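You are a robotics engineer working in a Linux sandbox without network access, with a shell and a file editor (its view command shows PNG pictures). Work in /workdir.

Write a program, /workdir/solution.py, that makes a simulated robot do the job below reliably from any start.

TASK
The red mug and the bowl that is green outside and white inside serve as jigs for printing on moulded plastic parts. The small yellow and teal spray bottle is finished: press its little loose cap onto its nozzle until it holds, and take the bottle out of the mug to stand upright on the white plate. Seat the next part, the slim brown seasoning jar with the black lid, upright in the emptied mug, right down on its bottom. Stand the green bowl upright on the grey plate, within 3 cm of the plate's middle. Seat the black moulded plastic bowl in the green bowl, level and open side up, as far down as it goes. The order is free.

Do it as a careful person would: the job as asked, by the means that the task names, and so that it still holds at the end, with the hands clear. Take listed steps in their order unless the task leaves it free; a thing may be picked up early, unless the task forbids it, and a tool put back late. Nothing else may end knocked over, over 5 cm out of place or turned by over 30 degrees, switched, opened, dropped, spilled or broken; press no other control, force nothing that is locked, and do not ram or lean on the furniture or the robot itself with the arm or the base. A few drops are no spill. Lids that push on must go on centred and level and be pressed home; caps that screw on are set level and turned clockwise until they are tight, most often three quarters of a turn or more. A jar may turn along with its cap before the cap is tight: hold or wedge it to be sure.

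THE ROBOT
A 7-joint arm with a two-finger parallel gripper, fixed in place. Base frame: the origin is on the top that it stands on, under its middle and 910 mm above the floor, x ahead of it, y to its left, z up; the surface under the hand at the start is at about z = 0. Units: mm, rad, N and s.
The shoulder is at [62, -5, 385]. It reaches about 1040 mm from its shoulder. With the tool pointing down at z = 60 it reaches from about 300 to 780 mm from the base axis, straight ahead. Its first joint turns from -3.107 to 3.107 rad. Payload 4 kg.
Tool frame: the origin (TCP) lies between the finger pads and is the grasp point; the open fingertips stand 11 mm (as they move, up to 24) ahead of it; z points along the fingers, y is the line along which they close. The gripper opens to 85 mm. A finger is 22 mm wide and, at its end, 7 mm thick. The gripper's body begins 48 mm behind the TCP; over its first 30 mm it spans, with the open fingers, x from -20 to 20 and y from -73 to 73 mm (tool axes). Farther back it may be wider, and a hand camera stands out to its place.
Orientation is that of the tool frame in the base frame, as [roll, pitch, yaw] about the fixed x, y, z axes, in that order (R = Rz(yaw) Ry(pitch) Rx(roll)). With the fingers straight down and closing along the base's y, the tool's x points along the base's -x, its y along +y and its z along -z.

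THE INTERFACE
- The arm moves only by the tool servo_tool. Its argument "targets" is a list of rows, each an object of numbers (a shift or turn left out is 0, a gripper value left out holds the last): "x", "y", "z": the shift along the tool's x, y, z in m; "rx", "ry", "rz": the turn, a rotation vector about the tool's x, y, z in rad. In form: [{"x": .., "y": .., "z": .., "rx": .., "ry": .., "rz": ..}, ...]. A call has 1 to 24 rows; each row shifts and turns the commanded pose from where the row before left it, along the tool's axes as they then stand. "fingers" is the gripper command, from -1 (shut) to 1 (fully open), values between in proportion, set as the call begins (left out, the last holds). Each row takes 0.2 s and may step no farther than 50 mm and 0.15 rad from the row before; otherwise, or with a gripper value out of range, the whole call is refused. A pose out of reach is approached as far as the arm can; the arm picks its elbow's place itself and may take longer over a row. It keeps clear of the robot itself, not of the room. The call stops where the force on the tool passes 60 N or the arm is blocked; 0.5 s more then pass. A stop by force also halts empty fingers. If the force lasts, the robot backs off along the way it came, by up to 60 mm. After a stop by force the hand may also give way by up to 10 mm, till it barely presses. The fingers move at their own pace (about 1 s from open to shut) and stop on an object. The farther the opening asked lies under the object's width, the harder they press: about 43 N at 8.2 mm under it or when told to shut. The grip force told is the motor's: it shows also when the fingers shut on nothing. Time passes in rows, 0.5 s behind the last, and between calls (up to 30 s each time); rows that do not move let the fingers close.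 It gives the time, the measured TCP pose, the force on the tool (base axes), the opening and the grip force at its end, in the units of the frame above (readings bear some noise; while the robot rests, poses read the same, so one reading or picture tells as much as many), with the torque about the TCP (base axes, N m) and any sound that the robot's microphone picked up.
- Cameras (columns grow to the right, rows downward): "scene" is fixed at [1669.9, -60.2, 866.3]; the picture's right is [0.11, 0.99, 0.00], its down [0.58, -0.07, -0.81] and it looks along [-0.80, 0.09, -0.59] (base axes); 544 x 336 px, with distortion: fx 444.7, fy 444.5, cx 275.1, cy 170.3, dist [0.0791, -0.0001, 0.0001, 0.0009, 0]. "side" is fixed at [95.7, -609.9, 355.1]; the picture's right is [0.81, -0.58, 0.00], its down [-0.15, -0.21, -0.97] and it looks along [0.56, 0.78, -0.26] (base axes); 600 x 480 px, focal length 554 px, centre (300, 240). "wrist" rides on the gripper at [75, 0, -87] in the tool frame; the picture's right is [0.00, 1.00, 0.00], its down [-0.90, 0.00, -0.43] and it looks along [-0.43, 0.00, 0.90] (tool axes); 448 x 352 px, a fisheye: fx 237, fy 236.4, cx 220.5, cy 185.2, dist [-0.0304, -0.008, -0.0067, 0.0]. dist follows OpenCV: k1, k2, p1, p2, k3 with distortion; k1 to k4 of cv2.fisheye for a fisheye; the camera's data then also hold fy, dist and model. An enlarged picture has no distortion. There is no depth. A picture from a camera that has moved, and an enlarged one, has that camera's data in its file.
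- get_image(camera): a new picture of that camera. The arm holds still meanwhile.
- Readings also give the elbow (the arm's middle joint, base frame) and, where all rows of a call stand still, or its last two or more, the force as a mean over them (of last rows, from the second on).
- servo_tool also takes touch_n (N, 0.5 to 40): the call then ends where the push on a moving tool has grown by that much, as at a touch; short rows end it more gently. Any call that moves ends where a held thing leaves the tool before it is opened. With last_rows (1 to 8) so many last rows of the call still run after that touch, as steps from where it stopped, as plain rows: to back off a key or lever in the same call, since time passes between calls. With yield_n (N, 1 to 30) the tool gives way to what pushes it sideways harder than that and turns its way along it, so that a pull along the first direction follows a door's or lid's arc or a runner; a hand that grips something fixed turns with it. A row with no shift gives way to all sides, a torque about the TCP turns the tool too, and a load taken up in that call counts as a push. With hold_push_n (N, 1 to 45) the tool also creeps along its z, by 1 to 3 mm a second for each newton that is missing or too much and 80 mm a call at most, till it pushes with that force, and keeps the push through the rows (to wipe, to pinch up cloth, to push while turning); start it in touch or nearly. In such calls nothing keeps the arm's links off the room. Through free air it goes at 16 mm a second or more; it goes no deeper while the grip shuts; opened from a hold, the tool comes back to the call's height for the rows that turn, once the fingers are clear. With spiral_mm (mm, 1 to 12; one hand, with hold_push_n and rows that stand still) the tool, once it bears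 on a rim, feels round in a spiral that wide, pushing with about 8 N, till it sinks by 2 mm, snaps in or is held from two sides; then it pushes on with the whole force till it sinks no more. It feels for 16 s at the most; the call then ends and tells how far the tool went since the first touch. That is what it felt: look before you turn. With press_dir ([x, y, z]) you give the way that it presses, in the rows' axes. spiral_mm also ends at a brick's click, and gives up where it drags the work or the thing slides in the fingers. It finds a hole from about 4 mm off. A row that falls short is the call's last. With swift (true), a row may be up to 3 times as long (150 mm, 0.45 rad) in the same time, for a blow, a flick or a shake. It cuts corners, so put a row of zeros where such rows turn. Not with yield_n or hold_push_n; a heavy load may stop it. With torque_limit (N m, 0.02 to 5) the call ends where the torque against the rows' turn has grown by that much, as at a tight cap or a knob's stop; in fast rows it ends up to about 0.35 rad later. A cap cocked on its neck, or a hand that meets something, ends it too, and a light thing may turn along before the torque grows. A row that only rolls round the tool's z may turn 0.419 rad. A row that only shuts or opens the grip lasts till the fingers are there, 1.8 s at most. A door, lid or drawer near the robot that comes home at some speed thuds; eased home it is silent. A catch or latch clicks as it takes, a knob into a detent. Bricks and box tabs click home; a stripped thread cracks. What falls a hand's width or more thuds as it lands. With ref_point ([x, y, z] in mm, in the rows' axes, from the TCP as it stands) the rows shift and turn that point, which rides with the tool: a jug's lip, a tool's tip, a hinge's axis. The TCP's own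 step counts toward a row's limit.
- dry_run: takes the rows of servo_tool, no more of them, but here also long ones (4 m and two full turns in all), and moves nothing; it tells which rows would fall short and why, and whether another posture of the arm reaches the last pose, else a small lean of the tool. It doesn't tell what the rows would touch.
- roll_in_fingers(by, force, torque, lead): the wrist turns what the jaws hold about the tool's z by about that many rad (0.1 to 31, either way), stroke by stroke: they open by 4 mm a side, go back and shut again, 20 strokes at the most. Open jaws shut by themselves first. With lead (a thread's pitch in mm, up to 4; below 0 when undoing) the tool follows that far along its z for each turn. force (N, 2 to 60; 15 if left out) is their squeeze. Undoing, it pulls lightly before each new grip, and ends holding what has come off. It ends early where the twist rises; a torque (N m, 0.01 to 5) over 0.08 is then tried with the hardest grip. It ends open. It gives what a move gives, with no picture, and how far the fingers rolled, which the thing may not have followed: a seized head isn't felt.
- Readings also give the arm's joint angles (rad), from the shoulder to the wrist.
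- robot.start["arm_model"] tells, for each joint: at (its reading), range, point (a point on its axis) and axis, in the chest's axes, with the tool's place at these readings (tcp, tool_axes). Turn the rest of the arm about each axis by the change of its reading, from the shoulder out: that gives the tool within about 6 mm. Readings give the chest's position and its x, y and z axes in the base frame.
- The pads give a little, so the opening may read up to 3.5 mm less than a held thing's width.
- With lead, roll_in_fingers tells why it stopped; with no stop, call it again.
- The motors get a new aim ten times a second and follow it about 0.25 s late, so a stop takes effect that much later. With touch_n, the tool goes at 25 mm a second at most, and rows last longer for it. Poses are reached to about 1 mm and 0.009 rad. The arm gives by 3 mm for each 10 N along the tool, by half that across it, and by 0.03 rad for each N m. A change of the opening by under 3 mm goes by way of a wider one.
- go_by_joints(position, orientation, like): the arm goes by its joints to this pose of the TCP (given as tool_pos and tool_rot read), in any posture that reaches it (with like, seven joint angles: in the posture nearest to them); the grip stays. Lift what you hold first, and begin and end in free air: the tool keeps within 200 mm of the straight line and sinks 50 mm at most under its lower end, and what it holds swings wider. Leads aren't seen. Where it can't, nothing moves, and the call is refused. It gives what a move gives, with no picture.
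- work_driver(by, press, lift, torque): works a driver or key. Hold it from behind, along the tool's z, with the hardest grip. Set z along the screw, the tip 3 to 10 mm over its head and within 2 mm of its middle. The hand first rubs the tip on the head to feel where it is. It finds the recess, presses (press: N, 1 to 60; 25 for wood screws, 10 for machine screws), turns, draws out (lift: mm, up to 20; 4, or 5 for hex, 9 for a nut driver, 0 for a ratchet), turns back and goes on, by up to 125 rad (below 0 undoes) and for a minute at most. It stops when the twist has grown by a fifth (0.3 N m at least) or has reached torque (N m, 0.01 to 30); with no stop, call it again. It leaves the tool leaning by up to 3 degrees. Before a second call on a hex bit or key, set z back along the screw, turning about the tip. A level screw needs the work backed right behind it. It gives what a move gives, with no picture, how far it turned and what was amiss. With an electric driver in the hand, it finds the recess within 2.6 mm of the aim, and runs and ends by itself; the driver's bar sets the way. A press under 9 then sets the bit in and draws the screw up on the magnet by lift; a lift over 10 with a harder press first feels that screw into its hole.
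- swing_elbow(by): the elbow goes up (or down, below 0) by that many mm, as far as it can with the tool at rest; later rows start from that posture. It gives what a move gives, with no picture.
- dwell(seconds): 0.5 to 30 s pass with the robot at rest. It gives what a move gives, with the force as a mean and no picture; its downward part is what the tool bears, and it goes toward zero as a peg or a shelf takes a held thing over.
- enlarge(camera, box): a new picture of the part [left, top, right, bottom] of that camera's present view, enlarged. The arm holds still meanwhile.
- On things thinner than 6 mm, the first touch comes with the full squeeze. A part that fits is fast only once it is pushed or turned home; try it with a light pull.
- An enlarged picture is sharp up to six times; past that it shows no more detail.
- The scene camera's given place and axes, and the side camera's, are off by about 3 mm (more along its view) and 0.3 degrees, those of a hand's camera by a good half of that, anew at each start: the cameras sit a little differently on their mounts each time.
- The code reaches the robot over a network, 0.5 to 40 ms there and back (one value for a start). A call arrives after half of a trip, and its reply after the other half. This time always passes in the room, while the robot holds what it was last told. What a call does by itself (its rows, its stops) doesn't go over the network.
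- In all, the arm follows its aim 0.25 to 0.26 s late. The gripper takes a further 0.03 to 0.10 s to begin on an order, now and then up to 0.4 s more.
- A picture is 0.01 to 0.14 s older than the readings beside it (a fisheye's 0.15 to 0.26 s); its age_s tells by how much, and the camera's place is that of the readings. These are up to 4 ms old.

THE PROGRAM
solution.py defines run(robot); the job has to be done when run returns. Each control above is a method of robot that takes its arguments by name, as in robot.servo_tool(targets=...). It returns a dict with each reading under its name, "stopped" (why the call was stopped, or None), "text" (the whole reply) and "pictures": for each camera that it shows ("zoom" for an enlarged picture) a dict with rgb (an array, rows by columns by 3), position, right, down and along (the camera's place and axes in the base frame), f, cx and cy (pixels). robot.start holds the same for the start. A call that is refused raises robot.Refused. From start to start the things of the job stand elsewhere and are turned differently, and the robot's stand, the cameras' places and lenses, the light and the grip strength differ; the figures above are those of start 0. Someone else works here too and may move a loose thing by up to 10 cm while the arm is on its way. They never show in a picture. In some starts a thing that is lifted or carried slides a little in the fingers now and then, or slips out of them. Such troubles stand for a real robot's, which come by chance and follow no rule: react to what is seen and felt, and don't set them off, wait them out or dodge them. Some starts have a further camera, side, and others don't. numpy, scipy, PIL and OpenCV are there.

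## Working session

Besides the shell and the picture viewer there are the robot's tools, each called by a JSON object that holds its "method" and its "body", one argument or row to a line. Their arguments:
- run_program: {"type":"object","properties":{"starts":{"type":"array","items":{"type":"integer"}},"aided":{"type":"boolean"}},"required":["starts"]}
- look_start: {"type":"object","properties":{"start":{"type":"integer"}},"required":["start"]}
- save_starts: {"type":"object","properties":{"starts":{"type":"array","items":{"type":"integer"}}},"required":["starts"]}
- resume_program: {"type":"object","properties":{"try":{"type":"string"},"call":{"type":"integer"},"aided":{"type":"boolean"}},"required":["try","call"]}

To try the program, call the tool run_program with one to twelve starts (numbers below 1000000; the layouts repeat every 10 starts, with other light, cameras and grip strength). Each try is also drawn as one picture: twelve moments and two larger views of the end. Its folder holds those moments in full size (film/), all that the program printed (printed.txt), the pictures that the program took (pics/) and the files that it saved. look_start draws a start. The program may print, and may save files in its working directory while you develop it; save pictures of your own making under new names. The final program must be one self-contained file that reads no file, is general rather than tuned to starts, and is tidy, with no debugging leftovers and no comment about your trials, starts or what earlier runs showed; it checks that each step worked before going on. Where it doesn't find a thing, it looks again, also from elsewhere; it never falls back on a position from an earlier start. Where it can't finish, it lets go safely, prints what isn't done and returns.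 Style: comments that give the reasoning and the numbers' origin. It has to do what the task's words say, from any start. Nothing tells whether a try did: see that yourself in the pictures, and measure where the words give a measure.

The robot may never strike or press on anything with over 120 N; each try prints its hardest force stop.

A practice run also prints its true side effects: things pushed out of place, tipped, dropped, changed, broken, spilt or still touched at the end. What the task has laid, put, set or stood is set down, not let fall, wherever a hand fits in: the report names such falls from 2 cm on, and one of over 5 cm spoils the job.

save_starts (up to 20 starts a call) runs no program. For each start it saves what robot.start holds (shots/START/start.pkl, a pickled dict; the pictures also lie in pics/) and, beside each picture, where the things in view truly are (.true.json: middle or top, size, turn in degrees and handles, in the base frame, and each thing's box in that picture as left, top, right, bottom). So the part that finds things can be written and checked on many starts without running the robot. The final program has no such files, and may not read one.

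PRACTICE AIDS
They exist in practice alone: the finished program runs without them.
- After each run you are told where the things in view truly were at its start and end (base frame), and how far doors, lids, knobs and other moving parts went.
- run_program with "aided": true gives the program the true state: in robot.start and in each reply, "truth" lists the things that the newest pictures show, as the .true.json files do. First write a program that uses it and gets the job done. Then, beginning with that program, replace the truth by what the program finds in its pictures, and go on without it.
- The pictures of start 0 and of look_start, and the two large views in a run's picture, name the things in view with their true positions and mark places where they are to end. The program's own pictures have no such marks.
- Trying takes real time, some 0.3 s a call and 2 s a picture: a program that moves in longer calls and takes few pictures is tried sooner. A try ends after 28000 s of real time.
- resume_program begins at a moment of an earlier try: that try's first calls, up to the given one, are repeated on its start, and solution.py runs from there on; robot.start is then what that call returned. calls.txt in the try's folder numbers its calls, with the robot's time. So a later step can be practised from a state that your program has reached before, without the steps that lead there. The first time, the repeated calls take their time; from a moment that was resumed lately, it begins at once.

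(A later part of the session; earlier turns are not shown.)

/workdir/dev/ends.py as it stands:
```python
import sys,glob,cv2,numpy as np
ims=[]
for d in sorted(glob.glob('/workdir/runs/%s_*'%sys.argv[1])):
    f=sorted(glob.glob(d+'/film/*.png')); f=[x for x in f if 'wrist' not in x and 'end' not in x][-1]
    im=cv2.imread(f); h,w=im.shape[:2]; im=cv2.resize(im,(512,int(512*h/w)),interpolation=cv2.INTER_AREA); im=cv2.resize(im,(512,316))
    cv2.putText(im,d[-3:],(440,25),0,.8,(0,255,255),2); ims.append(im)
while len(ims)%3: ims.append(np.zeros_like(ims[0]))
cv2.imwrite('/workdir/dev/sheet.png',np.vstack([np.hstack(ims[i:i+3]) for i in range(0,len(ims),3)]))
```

View /workdir/dev/sheet.png

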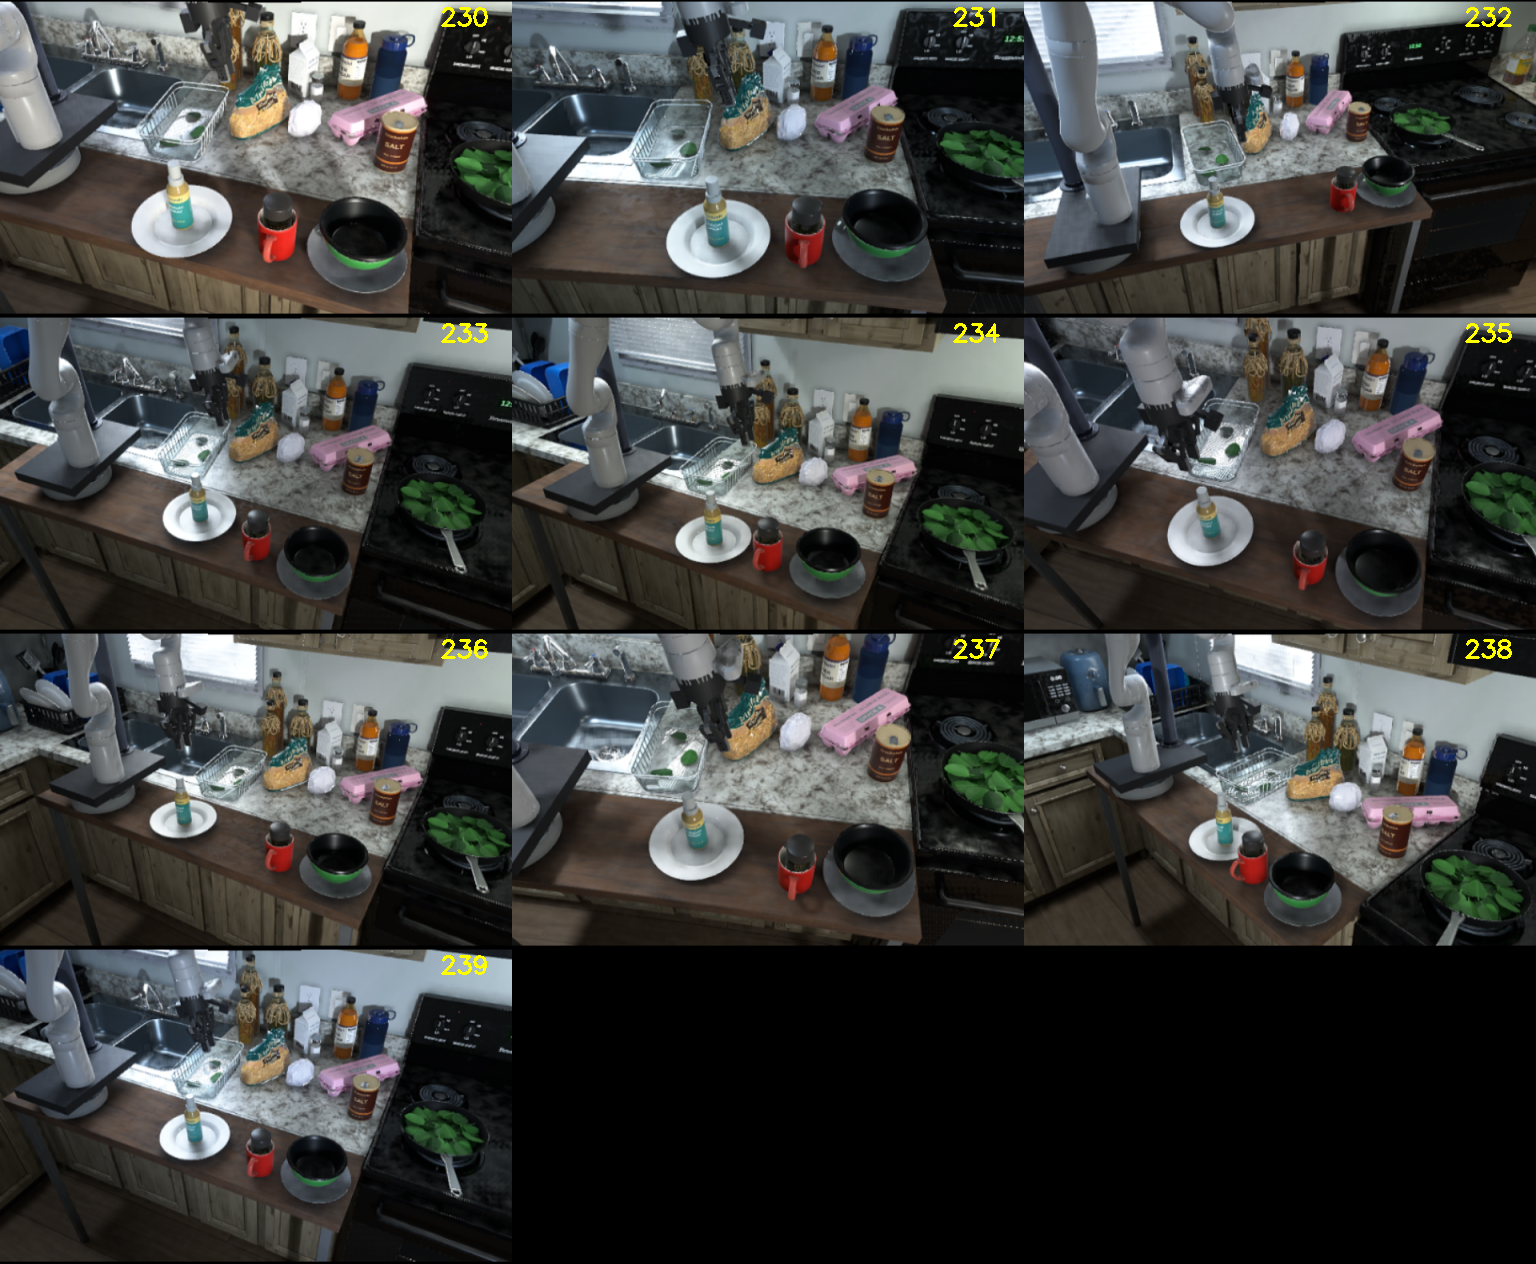

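{"method": "run_program", "body": {
  "starts": [240,241,242,243,244,245,246,247,248,249],
  "aided": false
}}

```text
start 240: the program ran to its end; ended at 253 s after 198 calls; force stops 0; side effects: none; picture: runs/041_start240/film.png
truly, at the start (base frame, mm): throat spray bottle middle [680.0, -70.0, 83.0], turned 0.0 degrees; small serving plate middle [464.0, -74.0, 13.0], turned 4.0 degrees; seasoning jar middle [582.0, 88.0, 63.0], turned 87.0 degrees; mug middle [680.0, -88.0, 48.0], turned -90.0 degrees; cereal bowl middle [850.0, 150.0, 34.0], turned 0.0 degrees; side plate middle [840.0, -40.0, 10.0], turned 0.0 degrees; black plastic bowl middle [712.0, 257.0, 30.0], turned 0.0 degrees; clear salad tub middle [310.0, 267.0, 43.0], turned 95.0 degrees; spinach leaf middle [278.0, 196.0, 9.0], turned 21.0 degrees; spinach leaf middle [340.0, 263.0, 8.0], turned 90.0 degrees; spinach leaf middle [288.0, 348.0, 9.0], turned 160.0 degrees; short pepper oil bottle middle [319.0, 556.0, 126.0], turned 50.0 degrees; bag of shredded cheese middle [494.0, 388.0, 54.0]
truly, at the end (base frame, mm): throat spray bottle middle [465.0, -74.0, 82.0], turned 0.0 degrees; small serving plate middle [464.0, -74.0, 13.0], turned 4.0 degrees; seasoning jar middle [682.0, -69.0, 70.0], turned 67.0 degrees; mug middle [680.0, -88.0, 48.0], turned -90.0 degrees; cereal bowl middle [840.0, -39.0, 40.0], turned -49.0 degrees; side plate middle [840.0, -40.0, 10.0], turned 0.0 degrees; black plastic bowl middle [840.0, -39.0, 64.0], turned -54.0 degrees; lid middle [465.0, -74.0, 166.0], turned -120.0 degrees; seasoning jar flip lid middle [682.0, -69.0, 137.0], turned to -0.0 degrees (shut 0.0, open 150.0); spinach leaf middle [340.0, 263.0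, 8.0], turned 90.0 degrees; clear salad tub middle [310.0, 267.0, 43.0], turned 95.0 degrees; spinach leaf middle [278.0, 196.0, 9.0], turned 21.0 degrees; bag of shredded cheese middle [494.0, 388.0, 54.0]; crumpled clear bag middle [628.0, 387.0, 41.0]
truly, parts that move: seasoning jar flip lid turns from 0 (shut) to 150 (open) degrees: -0 at the start, -0 to 0.1 on the way, -0 at the end; salt canister spout turns from 0 (shut) to 60 (open) degrees: -0 at the start, -0 to -0 on the way, -0 at the end; egg carton lid turns from 0 (shut) to 165 (open) degrees: 6.9 at the start, 6.9 to 6.9 on the way, 6.9 at the end

start 241: the program ran to its end; ended at 277 s after 217 calls; force stops 0; side effects: none; picture: runs/041_start241/film.png
truly, at the start (base frame, mm): throat spray bottle middle [680.0, -20.0, 83.0], turned 0.0 degrees; small serving plate middle [499.0, -11.0, 13.0], turned -99.0 degrees; seasoning jar middle [528.0, 200.0, 63.0], turned -132.0 degrees; mug middle [680.0, -38.0, 48.0], turned -90.0 degrees; cereal bowl middle [850.0, 200.0, 34.0], turned 0.0 degrees; side plate middle [840.0, 10.0, 10.0], turned 0.0 degrees; black plastic bowl middle [712.0, 307.0, 30.0], turned 0.0 degrees; seasoning jar flip lid middle [528.0, 200.0, 130.0], turned to -0.0 degrees (shut 0.0, open 150.0); bag of shredded cheese middle [494.0, 438.0, 54.0]; clear salad tub middle [310.0, 317.0, 43.0], turned 95.0 degrees; spinach leaf middle [340.0, 313.0, 8.0], turned 90.0 degrees; crumpled clear bag middle [628.0, 437.0, 41.0]; spinach leaf middle [278.0, 246.0, 9.0], turned 21.0 degrees; spinach leaf middle [288.0, 398.0, 9.0], turned 160.0 degrees; lid middle [670.0, 100.0, 16.0], turned 0.0 degrees
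truly, at the end (base frame, mm): throat spray bottle middle [499.0, -9.0, 82.0], turned 0.0 degrees; small serving plate middle [499.0, -11.0, 13.0], turned -99.0 degrees; seasoning jar middle [682.0, -20.0, 70.0], turned 119.0 degrees; mug middle [680.0, -38.0, 48.0], turned -90.0 degrees; cereal bowl middle [840.0, 14.0, 40.0], turned -51.0 degrees; side plate middle [840.0, 10.0, 10.0], turned 0.0 degrees; black plastic bowl middle [840.0, 14.0, 64.0], turned -56.0 degrees; lid middle [499.0, -9.0, 166.0], turned -79.0 degrees; seasoning jar flip lid middle [682.0, -20.0, 137.0], turned to -0.0 degrees (shut 0.0, open 150.0); spinach leaf middle [278.0, 246.0, 9.0], turned 21.0 degrees; spinach leaf middle [340.0, 313.0, 8.0], turned 90.0 degrees; clear salad tub middle [310.0, 317.0, 43.0], turned 95.0 degrees
truly, parts that move: seasoning jar flip lid turns from 0 (shut) to 150 (open) degrees: -0 at the start, -0 to -0 on the way, -0 at the end; salt canister spout turns from 0 (shut) to 60 (open) degrees: -0 at the start, -0 to -0 on the way, -0 at the end; egg carton lid turns from 0 (shut) to 165 (open) degrees: 6.9 at the start, 6.9 to 6.9 on the way, 6.9 at the end

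start 242: the program ran to its end; ended at 291 s after 208 calls; force stops 0; side effects: none; picture: runs/041_start242/film.png
truly, at the start (base frame, mm): throat spray bottle middle [730.0, -20.0, 83.0], turned 0.0 degrees; small serving plate middle [335.0, -17.0, 13.0], turned -172.0 degrees; seasoning jar middle [604.0, 231.0, 63.0], turned -104.0 degrees; mug middle [730.0, -38.0, 48.0], turned -90.0 degrees; cereal bowl middle [900.0, 200.0, 34.0], turned 0.0 degrees; side plate middle [890.0, 10.0, 10.0], turned 0.0 degrees; black plastic bowl middle [762.0, 307.0, 30.0], turned 0.0 degrees
truly, at the end (base frame, mm): throat spray bottle middle [336.0, -19.0, 82.0], turned 0.0 degrees; small serving plate middle [335.0, -17.0, 13.0], turned -171.0 degrees; seasoning jar middle [730.0, -21.0, 70.0], turned -124.0 degrees; mug middle [730.0, -38.0, 48.0], turned -90.0 degrees; cereal bowl middle [892.0, 11.0, 40.0], turned -51.0 degrees; side plate middle [890.0, 10.0, 10.0], turned 0.0 degrees; black plastic bowl middle [891.0, 11.0, 64.0], turned -60.0 degrees; lid middle [336.0, -19.0, 166.0], turned -79.0 degrees; seasoning jar flip lid middle [730.0, -21.0, 137.0], turned to -0.0 degrees (shut 0.0, open 150.0); spinach leaf middle [328.0, 246.0, 9.0], turned 21.0 degrees
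truly, parts that move: seasoning jar flip lid turns from 0 (shut) to 150 (open) degrees: -0 at the start, -0 to -0 on the way, -0 at the end; salt canister spout turns from 0 (shut) to 60 (open) degrees: -0 at the start, -0 to -0 on the way, -0 at the end; egg carton lid turns from 0 (shut) to 165 (open) degrees: 6.9 at the start, 6.9 to 6.9 on the way, 6.9 at the end

start 243: the program ran to its end; ended at 289 s after 222 calls; force stops 0; side effects: none; picture: runs/041_start243/film.png
truly, at the start (base frame, mm): throat spray bottle middle [680.0, -70.0, 83.0], turned 0.0 degrees; small serving plate middle [475.0, -20.0, 13.0], turned -91.0 degrees; seasoning jar middle [542.0, 189.0, 63.0], turned -143.0 degrees; mug middle [680.0, -88.0, 48.0], turned -90.0 degrees; cereal bowl middle [850.0, 150.0, 34.0], turned 0.0 degrees; side plate middle [849.0, -79.0, 10.0], turned 90.0 degrees; black plastic bowl middle [712.0, 257.0, 30.0], turned 0.0 degrees
truly, at the end (base frame, mm): throat spray bottle middle [475.0, -19.0, 82.0], turned 10.0 degrees; small serving plate middle [475.0, -20.0, 13.0], turned -91.0 degrees; seasoning jar middle [682.0, -72.0, 70.0], turned 96.0 degrees; mug middle [680.0, -88.0, 48.0], turned -90.0 degrees; cereal bowl middle [846.0, -78.0, 40.0], turned -62.0 degrees; side plate middle [849.0, -79.0, 10.0], turned 90.0 degrees; black plastic bowl middle [846.0, -78.0, 64.0], turned -68.0 degrees; lid middle [475.0, -19.0, 166.0], turned -79.0 degrees; seasoning jar flip lid middle [682.0, -72.0, 137.0], turned to 0.0 degrees (shut 0.0, open 150.0); spinach leaf middle [340.0, 263.0, 8.0], turned 90.0 degrees; clear salad tub middle [310.0, 267.0, 43.0], turned 95.0 degrees; bag of shredded cheese middle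 [494.0, 388.0, 54.0]; spinach leaf middle [278.0, 196.0, 9.0], turned 21.0 degrees; crumpled clear bag middle [628.0, 387.0, 41.0]
truly, parts that move: seasoning jar flip lid turns from 0 (shut) to 150 (open) degrees: -0 at the start, -0 to -0 on the way, 0 at the end; salt canister spout turns from 0 (shut) to 60 (open) degrees: -0 at the start, -0 to -0 on the way, -0 at the end; egg carton lid turns from 0 (shut) to 165 (open) degrees: 6.9 at the start, 6.9 to 6.9 on the way, 6.9 at the end

start 244: the program ran to its end; ended at 289 s after 225 calls; force stops 0; side effects: none; picture: runs/041_start244/film.png
truly, at the start (base frame, mm): throat spray bottle middle [630.0, -20.0, 83.0], turned 0.0 degrees; small serving plate middle [452.0, -18.0, 13.0], turned -180.0 degrees; seasoning jar middle [500.0, 175.0, 63.0], turned -167.0 degrees; mug middle [630.0, -38.0, 48.0], turned -90.0 degrees; cereal bowl middle [800.0, 200.0, 34.0], turned 0.0 degrees; side plate middle [790.0, 10.0, 10.0], turned 0.0 degrees; black plastic bowl middle [662.0, 307.0, 30.0], turned 0.0 degrees; seasoning jar flip lid middle [500.0, 175.0, 130.0], turned to -0.0 degrees (shut 0.0, open 150.0); lid middle [620.0, 100.0, 16.0], turned 0.0 degrees
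truly, at the end (base frame, mm): throat spray bottle middle [453.0, -18.0, 82.0], turned 0.0 degrees; small serving plate middle [452.0, -18.0, 13.0], turned -180.0 degrees; seasoning jar middle [630.0, -24.0, 70.0], turned 83.0 degrees; mug middle [630.0, -38.0, 48.0], turned -90.0 degrees; cereal bowl middle [790.0, 14.0, 40.0], turned -51.0 degrees; side plate middle [790.0, 10.0, 10.0], turned 0.0 degrees; black plastic bowl middle [790.0, 14.0, 64.0], turned -57.0 degrees; lid middle [453.0, -18.0, 166.0], turned -79.0 degrees; seasoning jar flip lid middle [631.0, -24.0, 137.0], turned to 0.0 degrees (shut 0.0, open 150.0); salt canister spout middle [830.0, 329.0, 137.0], turned to -0.0 degrees (shut 0.0, open 60.0)
truly, parts that move: seasoning jar flip lid turns from 0 (shut) to 150 (open) degrees: -0 at the start, -0 to -0 on the way, 0 at the end; salt canister spout turns from 0 (shut) to 60 (open) degrees: -0 at the start, -0 to -0 on the way, -0 at the end; egg carton lid turns from 0 (shut) to 165 (open) degrees: 6.9 at the start, 6.9 to 6.9 on the way, 6.9 at the end

start 245: the program ran to its end; ended at 282 s after 203 calls; force stops 0; side effects: none; picture: runs/041_start245/film.png
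truly, at the start (base frame, mm): throat spray bottle middle [680.0, -20.0, 83.0], turned 0.0 degrees; small serving plate middle [409.0, 10.0, 13.0], turned 73.0 degrees; seasoning jar middle [503.0, 263.0, 63.0], turned -59.0 degrees; mug middle [680.0, -38.0, 48.0], turned -90.0 degrees; cereal bowl middle [850.0, 200.0, 34.0], turned 0.0 degrees; side plate middle [840.0, 10.0, 10.0], turned 0.0 degrees; black plastic bowl middle [712.0, 307.0, 30.0], turned 0.0 degrees; seasoning jar flip lid middle [503.0, 263.0, 130.0], turned to -0.0 degrees (shut 0.0, open 150.0); lid middle [670.0, 100.0, 16.0], turned 0.0 degrees
truly, at the end (base frame, mm): throat spray bottle middle [411.0, 10.0, 82.0], turned 0.0 degrees; small serving plate middle [409.0, 10.0, 13.0], turned 73.0 degrees; seasoning jar middle [684.0, -18.0, 70.0], turned -88.0 degrees; mug middle [680.0, -38.0, 48.0], turned -90.0 degrees; cereal bowl middle [838.0, 11.0, 40.0], turned -50.0 degrees; side plate middle [840.0, 10.0, 10.0], turned 0.0 degrees; black plastic bowl middle [838.0, 11.0, 64.0], turned -54.0 degrees; lid middle [411.0, 10.0, 166.0], turned -80.0 degrees; seasoning jar flip lid middle [684.0, -18.0, 137.0], turned to 0.0 degrees (shut 0.0, open 150.0); spinach leaf middle [278.0, 246.0, 9.0], turned 21.0 degrees
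truly, parts that move: seasoning jar flip lid turns from 0 (shut) to 150 (open) degrees: -0 at the start, -0 to -0 on the way, 0 at the end; salt canister spout turns from 0 (shut) to 60 (open) degrees: -0 at the start, -0 to -0 on the way, -0 at the end; egg carton lid turns from 0 (shut) to 165 (open) degrees: 6.9 at the start, 6.9 to 6.9 on the way, 6.9 at the end

start 246: the program ran to its end; ended at 300 s after 208 calls; force stops 0; side effects: none; picture: runs/041_start246/film.png
truly, at the start (base frame, mm): throat spray bottle middle [730.0, -20.0, 83.0], turned 0.0 degrees; small serving plate middle [361.0, 8.0, 13.0], turned -170.0 degrees; seasoning jar middle [542.0, 266.0, 63.0], turned -110.0 degrees; mug middle [730.0, -38.0, 48.0], turned -90.0 degrees; cereal bowl middle [900.0, 200.0, 34.0], turned 0.0 degrees; side plate middle [890.0, 10.0, 10.0], turned 0.0 degrees; black plastic bowl middle [716.0, 263.0, 30.0], turned 89.0 degrees; seasoning jar flip lid middle [542.0, 266.0, 130.0], turned to -0.0 degrees (shut 0.0, open 150.0); clear salad tub middle [360.0, 317.0, 43.0], turned 95.0 degrees; spinach leaf middle [338.0, 398.0, 9.0], turned 160.0 degrees; spinach leaf middle [390.0, 313.0, 8.0], turned 90.0 degrees; short pepper oil bottle middle [369.0, 606.0, 126.0], turned 50.0 degrees; bag of shredded cheese middle [544.0, 438.0, 54.0]; spinach leaf middle [328.0, 246.0, 9.0], turned 21.0 degrees; tall pepper oil bottle middle [354.0, 686.0, 173.0], turned 50.0 degrees; wide herb oil bottle middle [489.0, 659.0, 129.0], turned 50.0 degrees
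truly, at the end (base frame, mm): throat spray bottle middle [364.0, 7.0, 82.0], turned 0.0 degrees; small serving plate middle [361.0, 8.0, 13.0], turned -170.0 degrees; seasoning jar middle [731.0, -20.0, 70.0], turned -140.0 degrees; mug middle [730.0, -38.0, 48.0], turned -90.0 degrees; cereal bowl middle [894.0, 12.0, 40.0], turned -59.0 degrees; side plate middle [890.0, 10.0, 10.0], turned 0.0 degrees; black plastic bowl middle [893.0, 11.0, 64.0], turned 37.0 degrees; lid middle [364.0, 7.0, 166.0], turned -79.0 degrees; seasoning jar flip lid middle [731.0, -19.0, 137.0], turned to -0.0 degrees (shut 0.0, open 150.0); spinach leaf middle [328.0, 246.0, 9.0], turned 21.0 degrees
truly, parts that move: seasoning jar flip lid turns from 0 (shut) to 150 (open) degrees: -0 at the start, -0 to -0 on the way, -0 at the end; salt canister spout turns from 0 (shut) to 60 (open) degrees: -0 at the start, -0 to -0 on the way, -0 at the end

start 247: the program ran to its end; ended at 392 s after 301 calls; force stops 0; side effects: none; picture: runs/041_start247/film.png
truly, at the start (base frame, mm): throat spray bottle middle [680.0, -20.0, 83.0], turned 0.0 degrees; small serving plate middle [442.0, 39.0, 13.0], turned 92.0 degrees; seasoning jar middle [536.0, 235.0, 63.0], turned -150.0 degrees; mug middle [680.0, -38.0, 48.0], turned -90.0 degrees; cereal bowl middle [850.0, 200.0, 34.0], turned 0.0 degrees; side plate middle [840.0, 10.0, 10.0], turned 0.0 degrees; black plastic bowl middle [712.0, 307.0, 30.0], turned 0.0 degrees; seasoning jar flip lid middle [536.0, 235.0, 130.0], turned to -0.0 degrees (shut 0.0, open 150.0); clear salad tub middle [310.0, 317.0, 43.0], turned 95.0 degrees; spinach leaf middle [340.0, 313.0, 8.0], turned 90.0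 degrees; spinach leaf middle [278.0, 246.0, 9.0], turned 21.0 degrees; bag of shredded cheese middle [494.0, 438.0, 54.0]; spinach leaf middle [288.0, 398.0, 9.0], turned 160.0 degrees; short pepper oil bottle middle [319.0, 606.0, 126.0], turned 50.0 degrees
truly, at the end (base frame, mm): throat spray bottle middle [442.0, 39.0, 82.0], turned 10.0 degrees; small serving plate middle [442.0, 39.0, 13.0], turned 92.0 degrees; seasoning jar middle [684.0, -18.0, 70.0], turned -88.0 degrees; mug middle [680.0, -38.0, 48.0], turned -90.0 degrees; cereal bowl middle [840.0, 13.0, 40.0], turned -50.0 degrees; side plate middle [840.0, 10.0, 10.0], turned 0.0 degrees; black plastic bowl middle [840.0, 13.0, 64.0], turned -59.0 degrees; lid middle [442.0, 39.0, 166.0], turned -69.0 degrees; seasoning jar flip lid middle [684.0, -18.0, 137.0], turned to 0.0 degrees (shut 0.0, open 150.0); spinach leaf middle [278.0, 246.0, 9.0], turned 21.0 degrees; spinach leaf middle [340.0, 313.0, 8.0], turned 90.0 degrees; clear salad tub middle [310.0, 317.0, 43.0], turned 95.0 degrees
truly, parts that move: seasoning jar flip lid turns from 0 (shut) to 150 (open) degrees: -0 at the start, -0 to -0 on the way, 0 at the end; salt canister spout turns from 0 (shut) to 60 (open) degrees: -0 at the start, -0 to -0 on the way, -0 at the end; egg carton lid turns from 0 (shut) to 165 (open) degrees: 6.9 at the start, 6.9 to 6.9 on the way, 6.9 at the end

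start 248: the program ran to its end; ended at 265 s after 203 calls; force stops 0; side effects: none; picture: runs/041_start248/film.png
truly, at the start (base frame, mm): throat spray bottle middle [680.0, -20.0, 83.0], turned 0.0 degrees; small serving plate middle [510.0, 10.0, 13.0], turned 0.0 degrees; seasoning jar middle [531.0, 176.0, 63.0], turned 128.0 degrees; mug middle [680.0, -38.0, 48.0], turned -90.0 degrees; cereal bowl middle [850.0, 200.0, 34.0], turned 0.0 degrees; side plate middle [840.0, 10.0, 10.0], turned 0.0 degrees; black plastic bowl middle [712.0, 307.0, 30.0], turned 0.0 degrees; seasoning jar flip lid middle [531.0, 176.0, 130.0], turned to -0.0 degrees (shut 0.0, open 150.0); lid middle [670.0, 100.0, 16.0], turned 0.0 degrees; bag of shredded cheese middle [494.0, 438.0, 54.0]; spinach leaf middle [340.0, 313.0, 8.0], turned 90.0 degrees; clear salad tub middle [310.0, 317.0, 43.0], turned 95.0 degrees; crumpled clear bag middle [628.0, 437.0, 41.0]; spinach leaf middle [278.0, 246.0, 9.0], turned 21.0 degrees; salt canister spout middle [880.0, 329.0, 137.0], turned to -0.0 degrees (shut 0.0, open 60.0); egg middle [768.0, 410.0, 33.0], turned 1.0 degrees
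truly, at the end (base frame, mm): throat spray bottle middle [510.0, 9.0, 82.0], turned 0.0 degrees; small serving plate middle [510.0, 10.0, 13.0], turned 0.0 degrees; seasoning jar middle [681.0, -22.0, 70.0], turned 104.0 degrees; mug middle [680.0, -38.0, 48.0], turned -90.0 degrees; cereal bowl middle [840.0, 12.0, 40.0], turned -51.0 degrees; side plate middle [840.0, 10.0, 10.0], turned 0.0 degrees; black plastic bowl middle [840.0, 12.0, 64.0], turned -59.0 degrees; lid middle [510.0, 9.0, 166.0], turned -79.0 degrees; seasoning jar flip lid middle [682.0, -22.0, 137.0], turned to 0.0 degrees (shut 0.0, open 150.0); spinach leaf middle [278.0, 246.0, 9.0], turned 21.0 degrees; spinach leaf middle [340.0, 313.0, 8.0], turned 90.0 degrees; clear salad tub middle [310.0, 317.0, 43.0], turned 95.0 degrees
truly, parts that move: seasoning jar flip lid turns from 0 (shut) to 150 (open) degrees: -0 at the start, -0 to 0.1 on the way, 0 at the end; salt canister spout turns from 0 (shut) to 60 (open) degrees: -0 at the start, -0 to -0 on the way, -0 at the end; egg carton lid turns from 0 (shut) to 165 (open) degrees: 6.9 at the start, 6.9 to 6.9 on the way, 6.9 at the end

start 249: the program ran to its end; ended at 260 s after 202 calls; force stops 0; side effects: none; picture: runs/041_start249/film.png
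truly, at the start (base frame, mm): throat spray bottle middle [730.0, -20.0, 83.0], turned 0.0 degrees; small serving plate middle [494.0, 1.0, 13.0], turned -177.0 degrees; seasoning jar middle [544.0, 177.0, 63.0], turned 126.0 degrees; mug middle [730.0, -38.0, 48.0], turned -90.0 degrees; cereal bowl middle [900.0, 200.0, 34.0], turned 0.0 degrees; side plate middle [890.0, 10.0, 10.0], turned 0.0 degrees; black plastic bowl middle [719.0, 253.0, 30.0], turned 4.0 degrees; clear salad tub middle [360.0, 317.0, 43.0], turned 95.0 degrees; spinach leaf middle [338.0, 398.0, 9.0], turned 160.0 degrees; spinach leaf middle [390.0, 313.0, 8.0], turned 90.0 degrees; spinach leaf middle [328.0, 246.0, 9.0], turned 21.0 degrees; seasoning jar flip lid middle [544.0, 177.0, 130.0], turned to -0.0 degrees (shut 0.0, open 150.0); short pepper oil bottle middle [369.0, 606.0, 126.0], turned 50.0 degrees; bag of shredded cheese middle [544.0, 438.0, 54.0]; tall pepper oil bottle middle [354.0, 686.0, 173.0], turned 50.0 degrees
truly, at the end (base frame, mm): throat spray bottle middle [493.0, 2.0, 82.0], turned 0.0 degrees; small serving plate middle [494.0, 1.0, 13.0], turned -177.0 degrees; seasoning jar middle [730.0, -21.0, 70.0], turned 106.0 degrees; mug middle [730.0, -38.0, 48.0], turned -90.0 degrees; cereal bowl middle [888.0, 11.0, 40.0], turned -60.0 degrees; side plate middle [890.0, 10.0, 10.0], turned 0.0 degrees; black plastic bowl middle [888.0, 11.0, 64.0], turned -53.0 degrees; lid middle [493.0, 2.0, 166.0], turned -79.0 degrees; seasoning jar flip lid middle [730.0, -21.0, 137.0], turned to -0.0 degrees (shut 0.0, open 150.0); spinach leaf middle [328.0, 246.0, 9.0], turned 21.0 degrees; clear salad tub middle [360.0, 317.0, 43.0], turned 95.0 degrees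; spinach leaf middle [390.0, 313.0, 8.0], turned 90.0 degrees
truly, parts that move: seasoning jar flip lid turns from 0 (shut) to 150 (open) degrees: -0 at the start, -0 to 0.1 on the way, -0 at the end; salt canister spout turns from 0 (shut) to 60 (open) degrees: -0 at the start, -0 to -0 on the way, -0 at the end
```

```bash
cd /workdir && md5sum solution.py dev/sol_040.py && python3 dev/ends.py 041 && ls runs/041_start247 && cat runs/041_start247/printed.txt | head -60
```

```text
63f144ddb23dd450885f8153ba9abd83  solution.py
63f144ddb23dd450885f8153ba9abd83  dev/sol_040.py
calls.txt
film
film.png
pics
printed.txt
solution.py
```

```bash
cd /workdir && wc -l runs/041_start247/calls.txt runs/041_start246/calls.txt && cut -c1-150 runs/041_start247/calls.txt | head -320
```

```text
  301 runs/041_start247/calls.txt
  208 runs/041_start246/calls.txt
  509 total
1 7.6 s go_by_joints
2 9.3 s servo_tool
3 10.3 s dwell
4 10.3 s get_image
5 12.5 s servo_tool
6 13.5 s dwell
7 13.5 s get_image
8 38.8 s dwell
9 42.4 s servo_tool
10 43.5 s servo_tool
11 44.5 s dwell
12 44.5 s get_image
13 46.7 s servo_tool
14 47.7 s dwell
15 47.7 s get_image
16 47.8 s enlarge
17 48.8 s servo_tool
18 50.8 s servo_tool
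19 51.8 s dwell
20 51.8 s get_image
21 52.8 s servo_tool
22 54.1 s servo_tool
23 55.1 s dwell
24 55.1 s get_image
25 55.2 s enlarge
26 57.6 s servo_tool
27 60.8 s servo_tool
28 61.8 s dwell
29 61.8 s get_image
30 61.9 s enlarge
31 63.8 s servo_tool
32 65.9 s servo_tool
33 66.7 s servo_tool
34 69.1 s servo_tool
35 69.8 s servo_tool
36 72.1 s servo_tool
37 72.8 s servo_tool
38 75.1 s servo_tool
39 75.9 s servo_tool
40 78.1 s servo_tool
41 79.0 s servo_tool
42 81.6 s servo_tool
43 82.3 s servo_tool
44 84.4 s servo_tool
45 85.1 s servo_tool
46 87.4 s servo_tool
47 88.2 s servo_tool
48 90.4 s servo_tool
49 91.1 s servo_tool
50 93.4 s servo_tool
51 94.2 s servo_tool
52 95.0 s servo_tool
53 96.0 s dwell
54 96.0 s get_image
55 96.1 s enlarge
56 97.5 s servo_tool
57 99.8 s servo_tool
58 100.5 s servo_tool
59 102.7 s servo_tool
60 103.4 s servo_tool
61 105.4 s servo_tool
62 106.1 s servo_tool
63 108.3 s servo_tool
64 109.0 s servo_tool
65 111.4 s servo_tool
66 112.1 s servo_tool
67 114.5 s servo_tool
68 115.2 s servo_tool
69 117.3 s servo_tool
70 118.1 s servo_tool
71 120.3 s servo_tool
72 121.1 s servo_tool
73 123.3 s servo_tool
74 124.0 s servo_tool
75 126.4 s servo_tool
76 127.3 s servo_tool
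77 128.1 s servo_tool
78 129.1 s dwell
79 129.1 s get_image
80 129.2 s enlarge
81 130.9 s servo_tool
82 133.2 s servo_tool
83 133.9 s servo_tool
84 136.1 s servo_tool
85 136.8 s servo_tool
86 139.0 s servo_tool
87 139.7 s servo_tool
88 141.9 s servo_tool
89 142.6 s servo_tool
90 144.9 s servo_tool
91 145.6 s servo_tool
92 147.9 s servo_tool
93 148.6 s servo_tool
94 150.9 s servo_tool
95 151.6 s servo_tool
96 154.0 s servo_tool
97 154.7 s servo_tool
98 156.9 s servo_tool
99 157.6 s servo_tool
100 159.8 s servo_tool
101 160.6 s servo_tool
102 161.3 s servo_tool
103 162.3 s dwell
104 162.3 s get_image
105 162.4 s enlarge
106 163.7 s servo_tool
107 166.0 s servo_tool
108 166.8 s servo_tool
109 168.6 s servo_tool
110 169.4 s servo_tool
111 171.6 s servo_tool
112 172.3 s servo_tool
113 174.7 s servo_tool
114 175.4 s servo_tool
115 177.6 s servo_tool
116 178.3 s servo_tool
117 180.6 s servo_tool
118 181.3 s servo_tool
119 183.6 s servo_tool
120 184.5 s servo_tool
121 186.8 s servo_tool
122 187.6 s servo_tool
123 191.3 s servo_tool
124 196.1 s servo_tool
125 196.8 s servo_tool
126 197.6 s servo_tool
127 198.3 s servo_tool
128 199.8 s dwell
129 203.4 s servo_tool
130 204.3 s servo_tool
131 205.4 s servo_tool
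132 206.3 s servo_tool
133 207.4 s dwell
134 207.4 s get_image
135 207.4 s enlarge
136 209.4 s servo_tool
137 210.3 s servo_tool
138 211.3 s dwell
139 211.3 s get_image
140 212.4 s servo_tool
141 213.4 s dwell
142 213.4 s get_image
143 213.4 s enlarge
144 214.5 s servo_tool
145 217.5 s servo_tool
146 218.5 s dwell
147 218.5 s get_image
148 219.5 s servo_tool
149 220.8 s servo_tool
150 222.3 s servo_tool
151 223.3 s dwell
152 223.3 s get_image
153 223.3 s enlarge
154 226.6 s servo_tool
155 227.8 s servo_tool
156 228.8 s dwell
157 228.8 s get_image
158 230.4 s servo_tool
159 231.8 s servo_tool
160 234.4 s servo_tool
161 235.3 s servo_tool
162 236.4 s servo_tool
163 237.4 s servo_tool
164 238.4 s dwell
165 238.4 s get_image
166 238.5 s enlarge
167 241.4 s servo_tool
168 242.1 s servo_tool
169 243.2 s servo_tool
170 244.2 s dwell
171 244.2 s get_image
172 245.7 s servo_tool
173 246.8 s dwell
174 246.8 s get_image
175 246.8 s enlarge
176 248.0 s servo_tool
177 250.4 s servo_tool
178 251.4 s dwell
179 251.4 s get_image
180 252.5 s servo_tool
181 254.3 s servo_tool
182 255.2 s servo_tool
183 256.1 s servo_tool
184 257.2 s servo_tool
185 259.3 s servo_tool
186 262.9 s servo_tool
187 263.6 s servo_tool
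188 264.7 s dwell
189 264.7 s get_image
190 266.3 s servo_tool
191 267.4 s dwell
192 267.4 s get_image
193 267.4 s enlarge
194 268.5 s servo_tool
195 270.9 s servo_tool
196 271.9 s dwell
197 271.9 s get_image
198 273.0 s servo_tool
199 274.8 s servo_tool
200 276.3 s servo_tool
201 277.3 s dwell
202 277.3 s get_image
203 277.4 s enlarge
204 281.9 s servo_tool
205 282.9 s dwell
206 282.9 s get_image
207 283.0 s enlarge
208 285.4 s servo_tool
209 286.2 s servo_tool
210 287.2 s dwell
211 287.3 s get_image
212 287.3 s enlarge
213 289.7 s servo_tool
214 294.0 s servo_tool
215 296.8 s servo_tool
216 297.7 s servo_tool
217 298.9 s servo_tool
218 299.9 s servo_tool
219 300.9 s dwell
220 300.9 s get_image
221 300.9 s enlarge
222 304.0 s servo_tool
223 308.0 s servo_tool
224 309.3 s servo_tool
225 310.3 s dwell
226 310.4 s get_image
227 312.1 s servo_tool
228 313.1 s dwell
229 313.1 s get_image
230 313.2 s enlarge
231 316.5 s servo_tool
232 318.6 s servo_tool
233 319.6 s dwell
234 319.7 s get_image
235 320.6 s servo_tool
236 321.9 s servo_tool
237 324.0 s servo_tool
238 325.0 s dwell
239 325.0 s get_image
240 326.4 s servo_tool
241 328.6 s servo_tool
242 329.4 s servo_tool
243 330.4 s dwell
244 330.4 s get_image
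245 332.1 s servo_tool
246 334.2 s servo_tool
247 335.2 s dwell
248 335.2 s get_image
249 336.3 s servo_tool
250 337.6 s servo_tool
251 340.6 s servo_tool
252 341.5 s servo_tool
253 342.4 s servo_tool
254 343.3 s servo_tool
255 344.4 s dwell
256 344.4 s get_image
257 344.4 s enlarge
258 346.4 s servo_tool
259 349.1 s servo_tool
260 350.0 s servo_tool
261 351.0 s dwell
262 351.0 s get_image
263 352.7 s servo_tool
264 353.7 s dwell
265 353.7 s get_image
266 354.6 s servo_tool
267 356.4 s servo_tool
268 357.4 s dwell
269 357.4 s get_image
270 358.3 s servo_tool
271 359.6 s servo_tool
272 361.0 s servo_tool
273 362.0 s dwell
274 362.0 s get_image
275 363.4 s servo_tool
276 366.0 s servo_tool
277 367.0 s dwell
278 367.0 s get_image
279 369.1 s servo_tool
280 370.4 s servo_tool
281 371.4 s dwell
282 371.4 s get_image
283 372.8 s servo_tool
284 374.9 s servo_tool
285 378.3 s servo_tool
286 379.3 s dwell
287 379.3 s get_image
288 380.6 s servo_tool
289 381.7 s servo_tool
290 382.8 s servo_tool
291 383.8 s dwell
292 383.8 s get_image
293 383.9 s enlarge
294 385.2 s servo_tool
295 386.1 s servo_tool
296 388.2 s servo_tool
297 389.2 s dwell
298 389.3 s get_image
299 391.2 s servo_tool
300 392.2 s dwell
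301 392.2 s get_image
```

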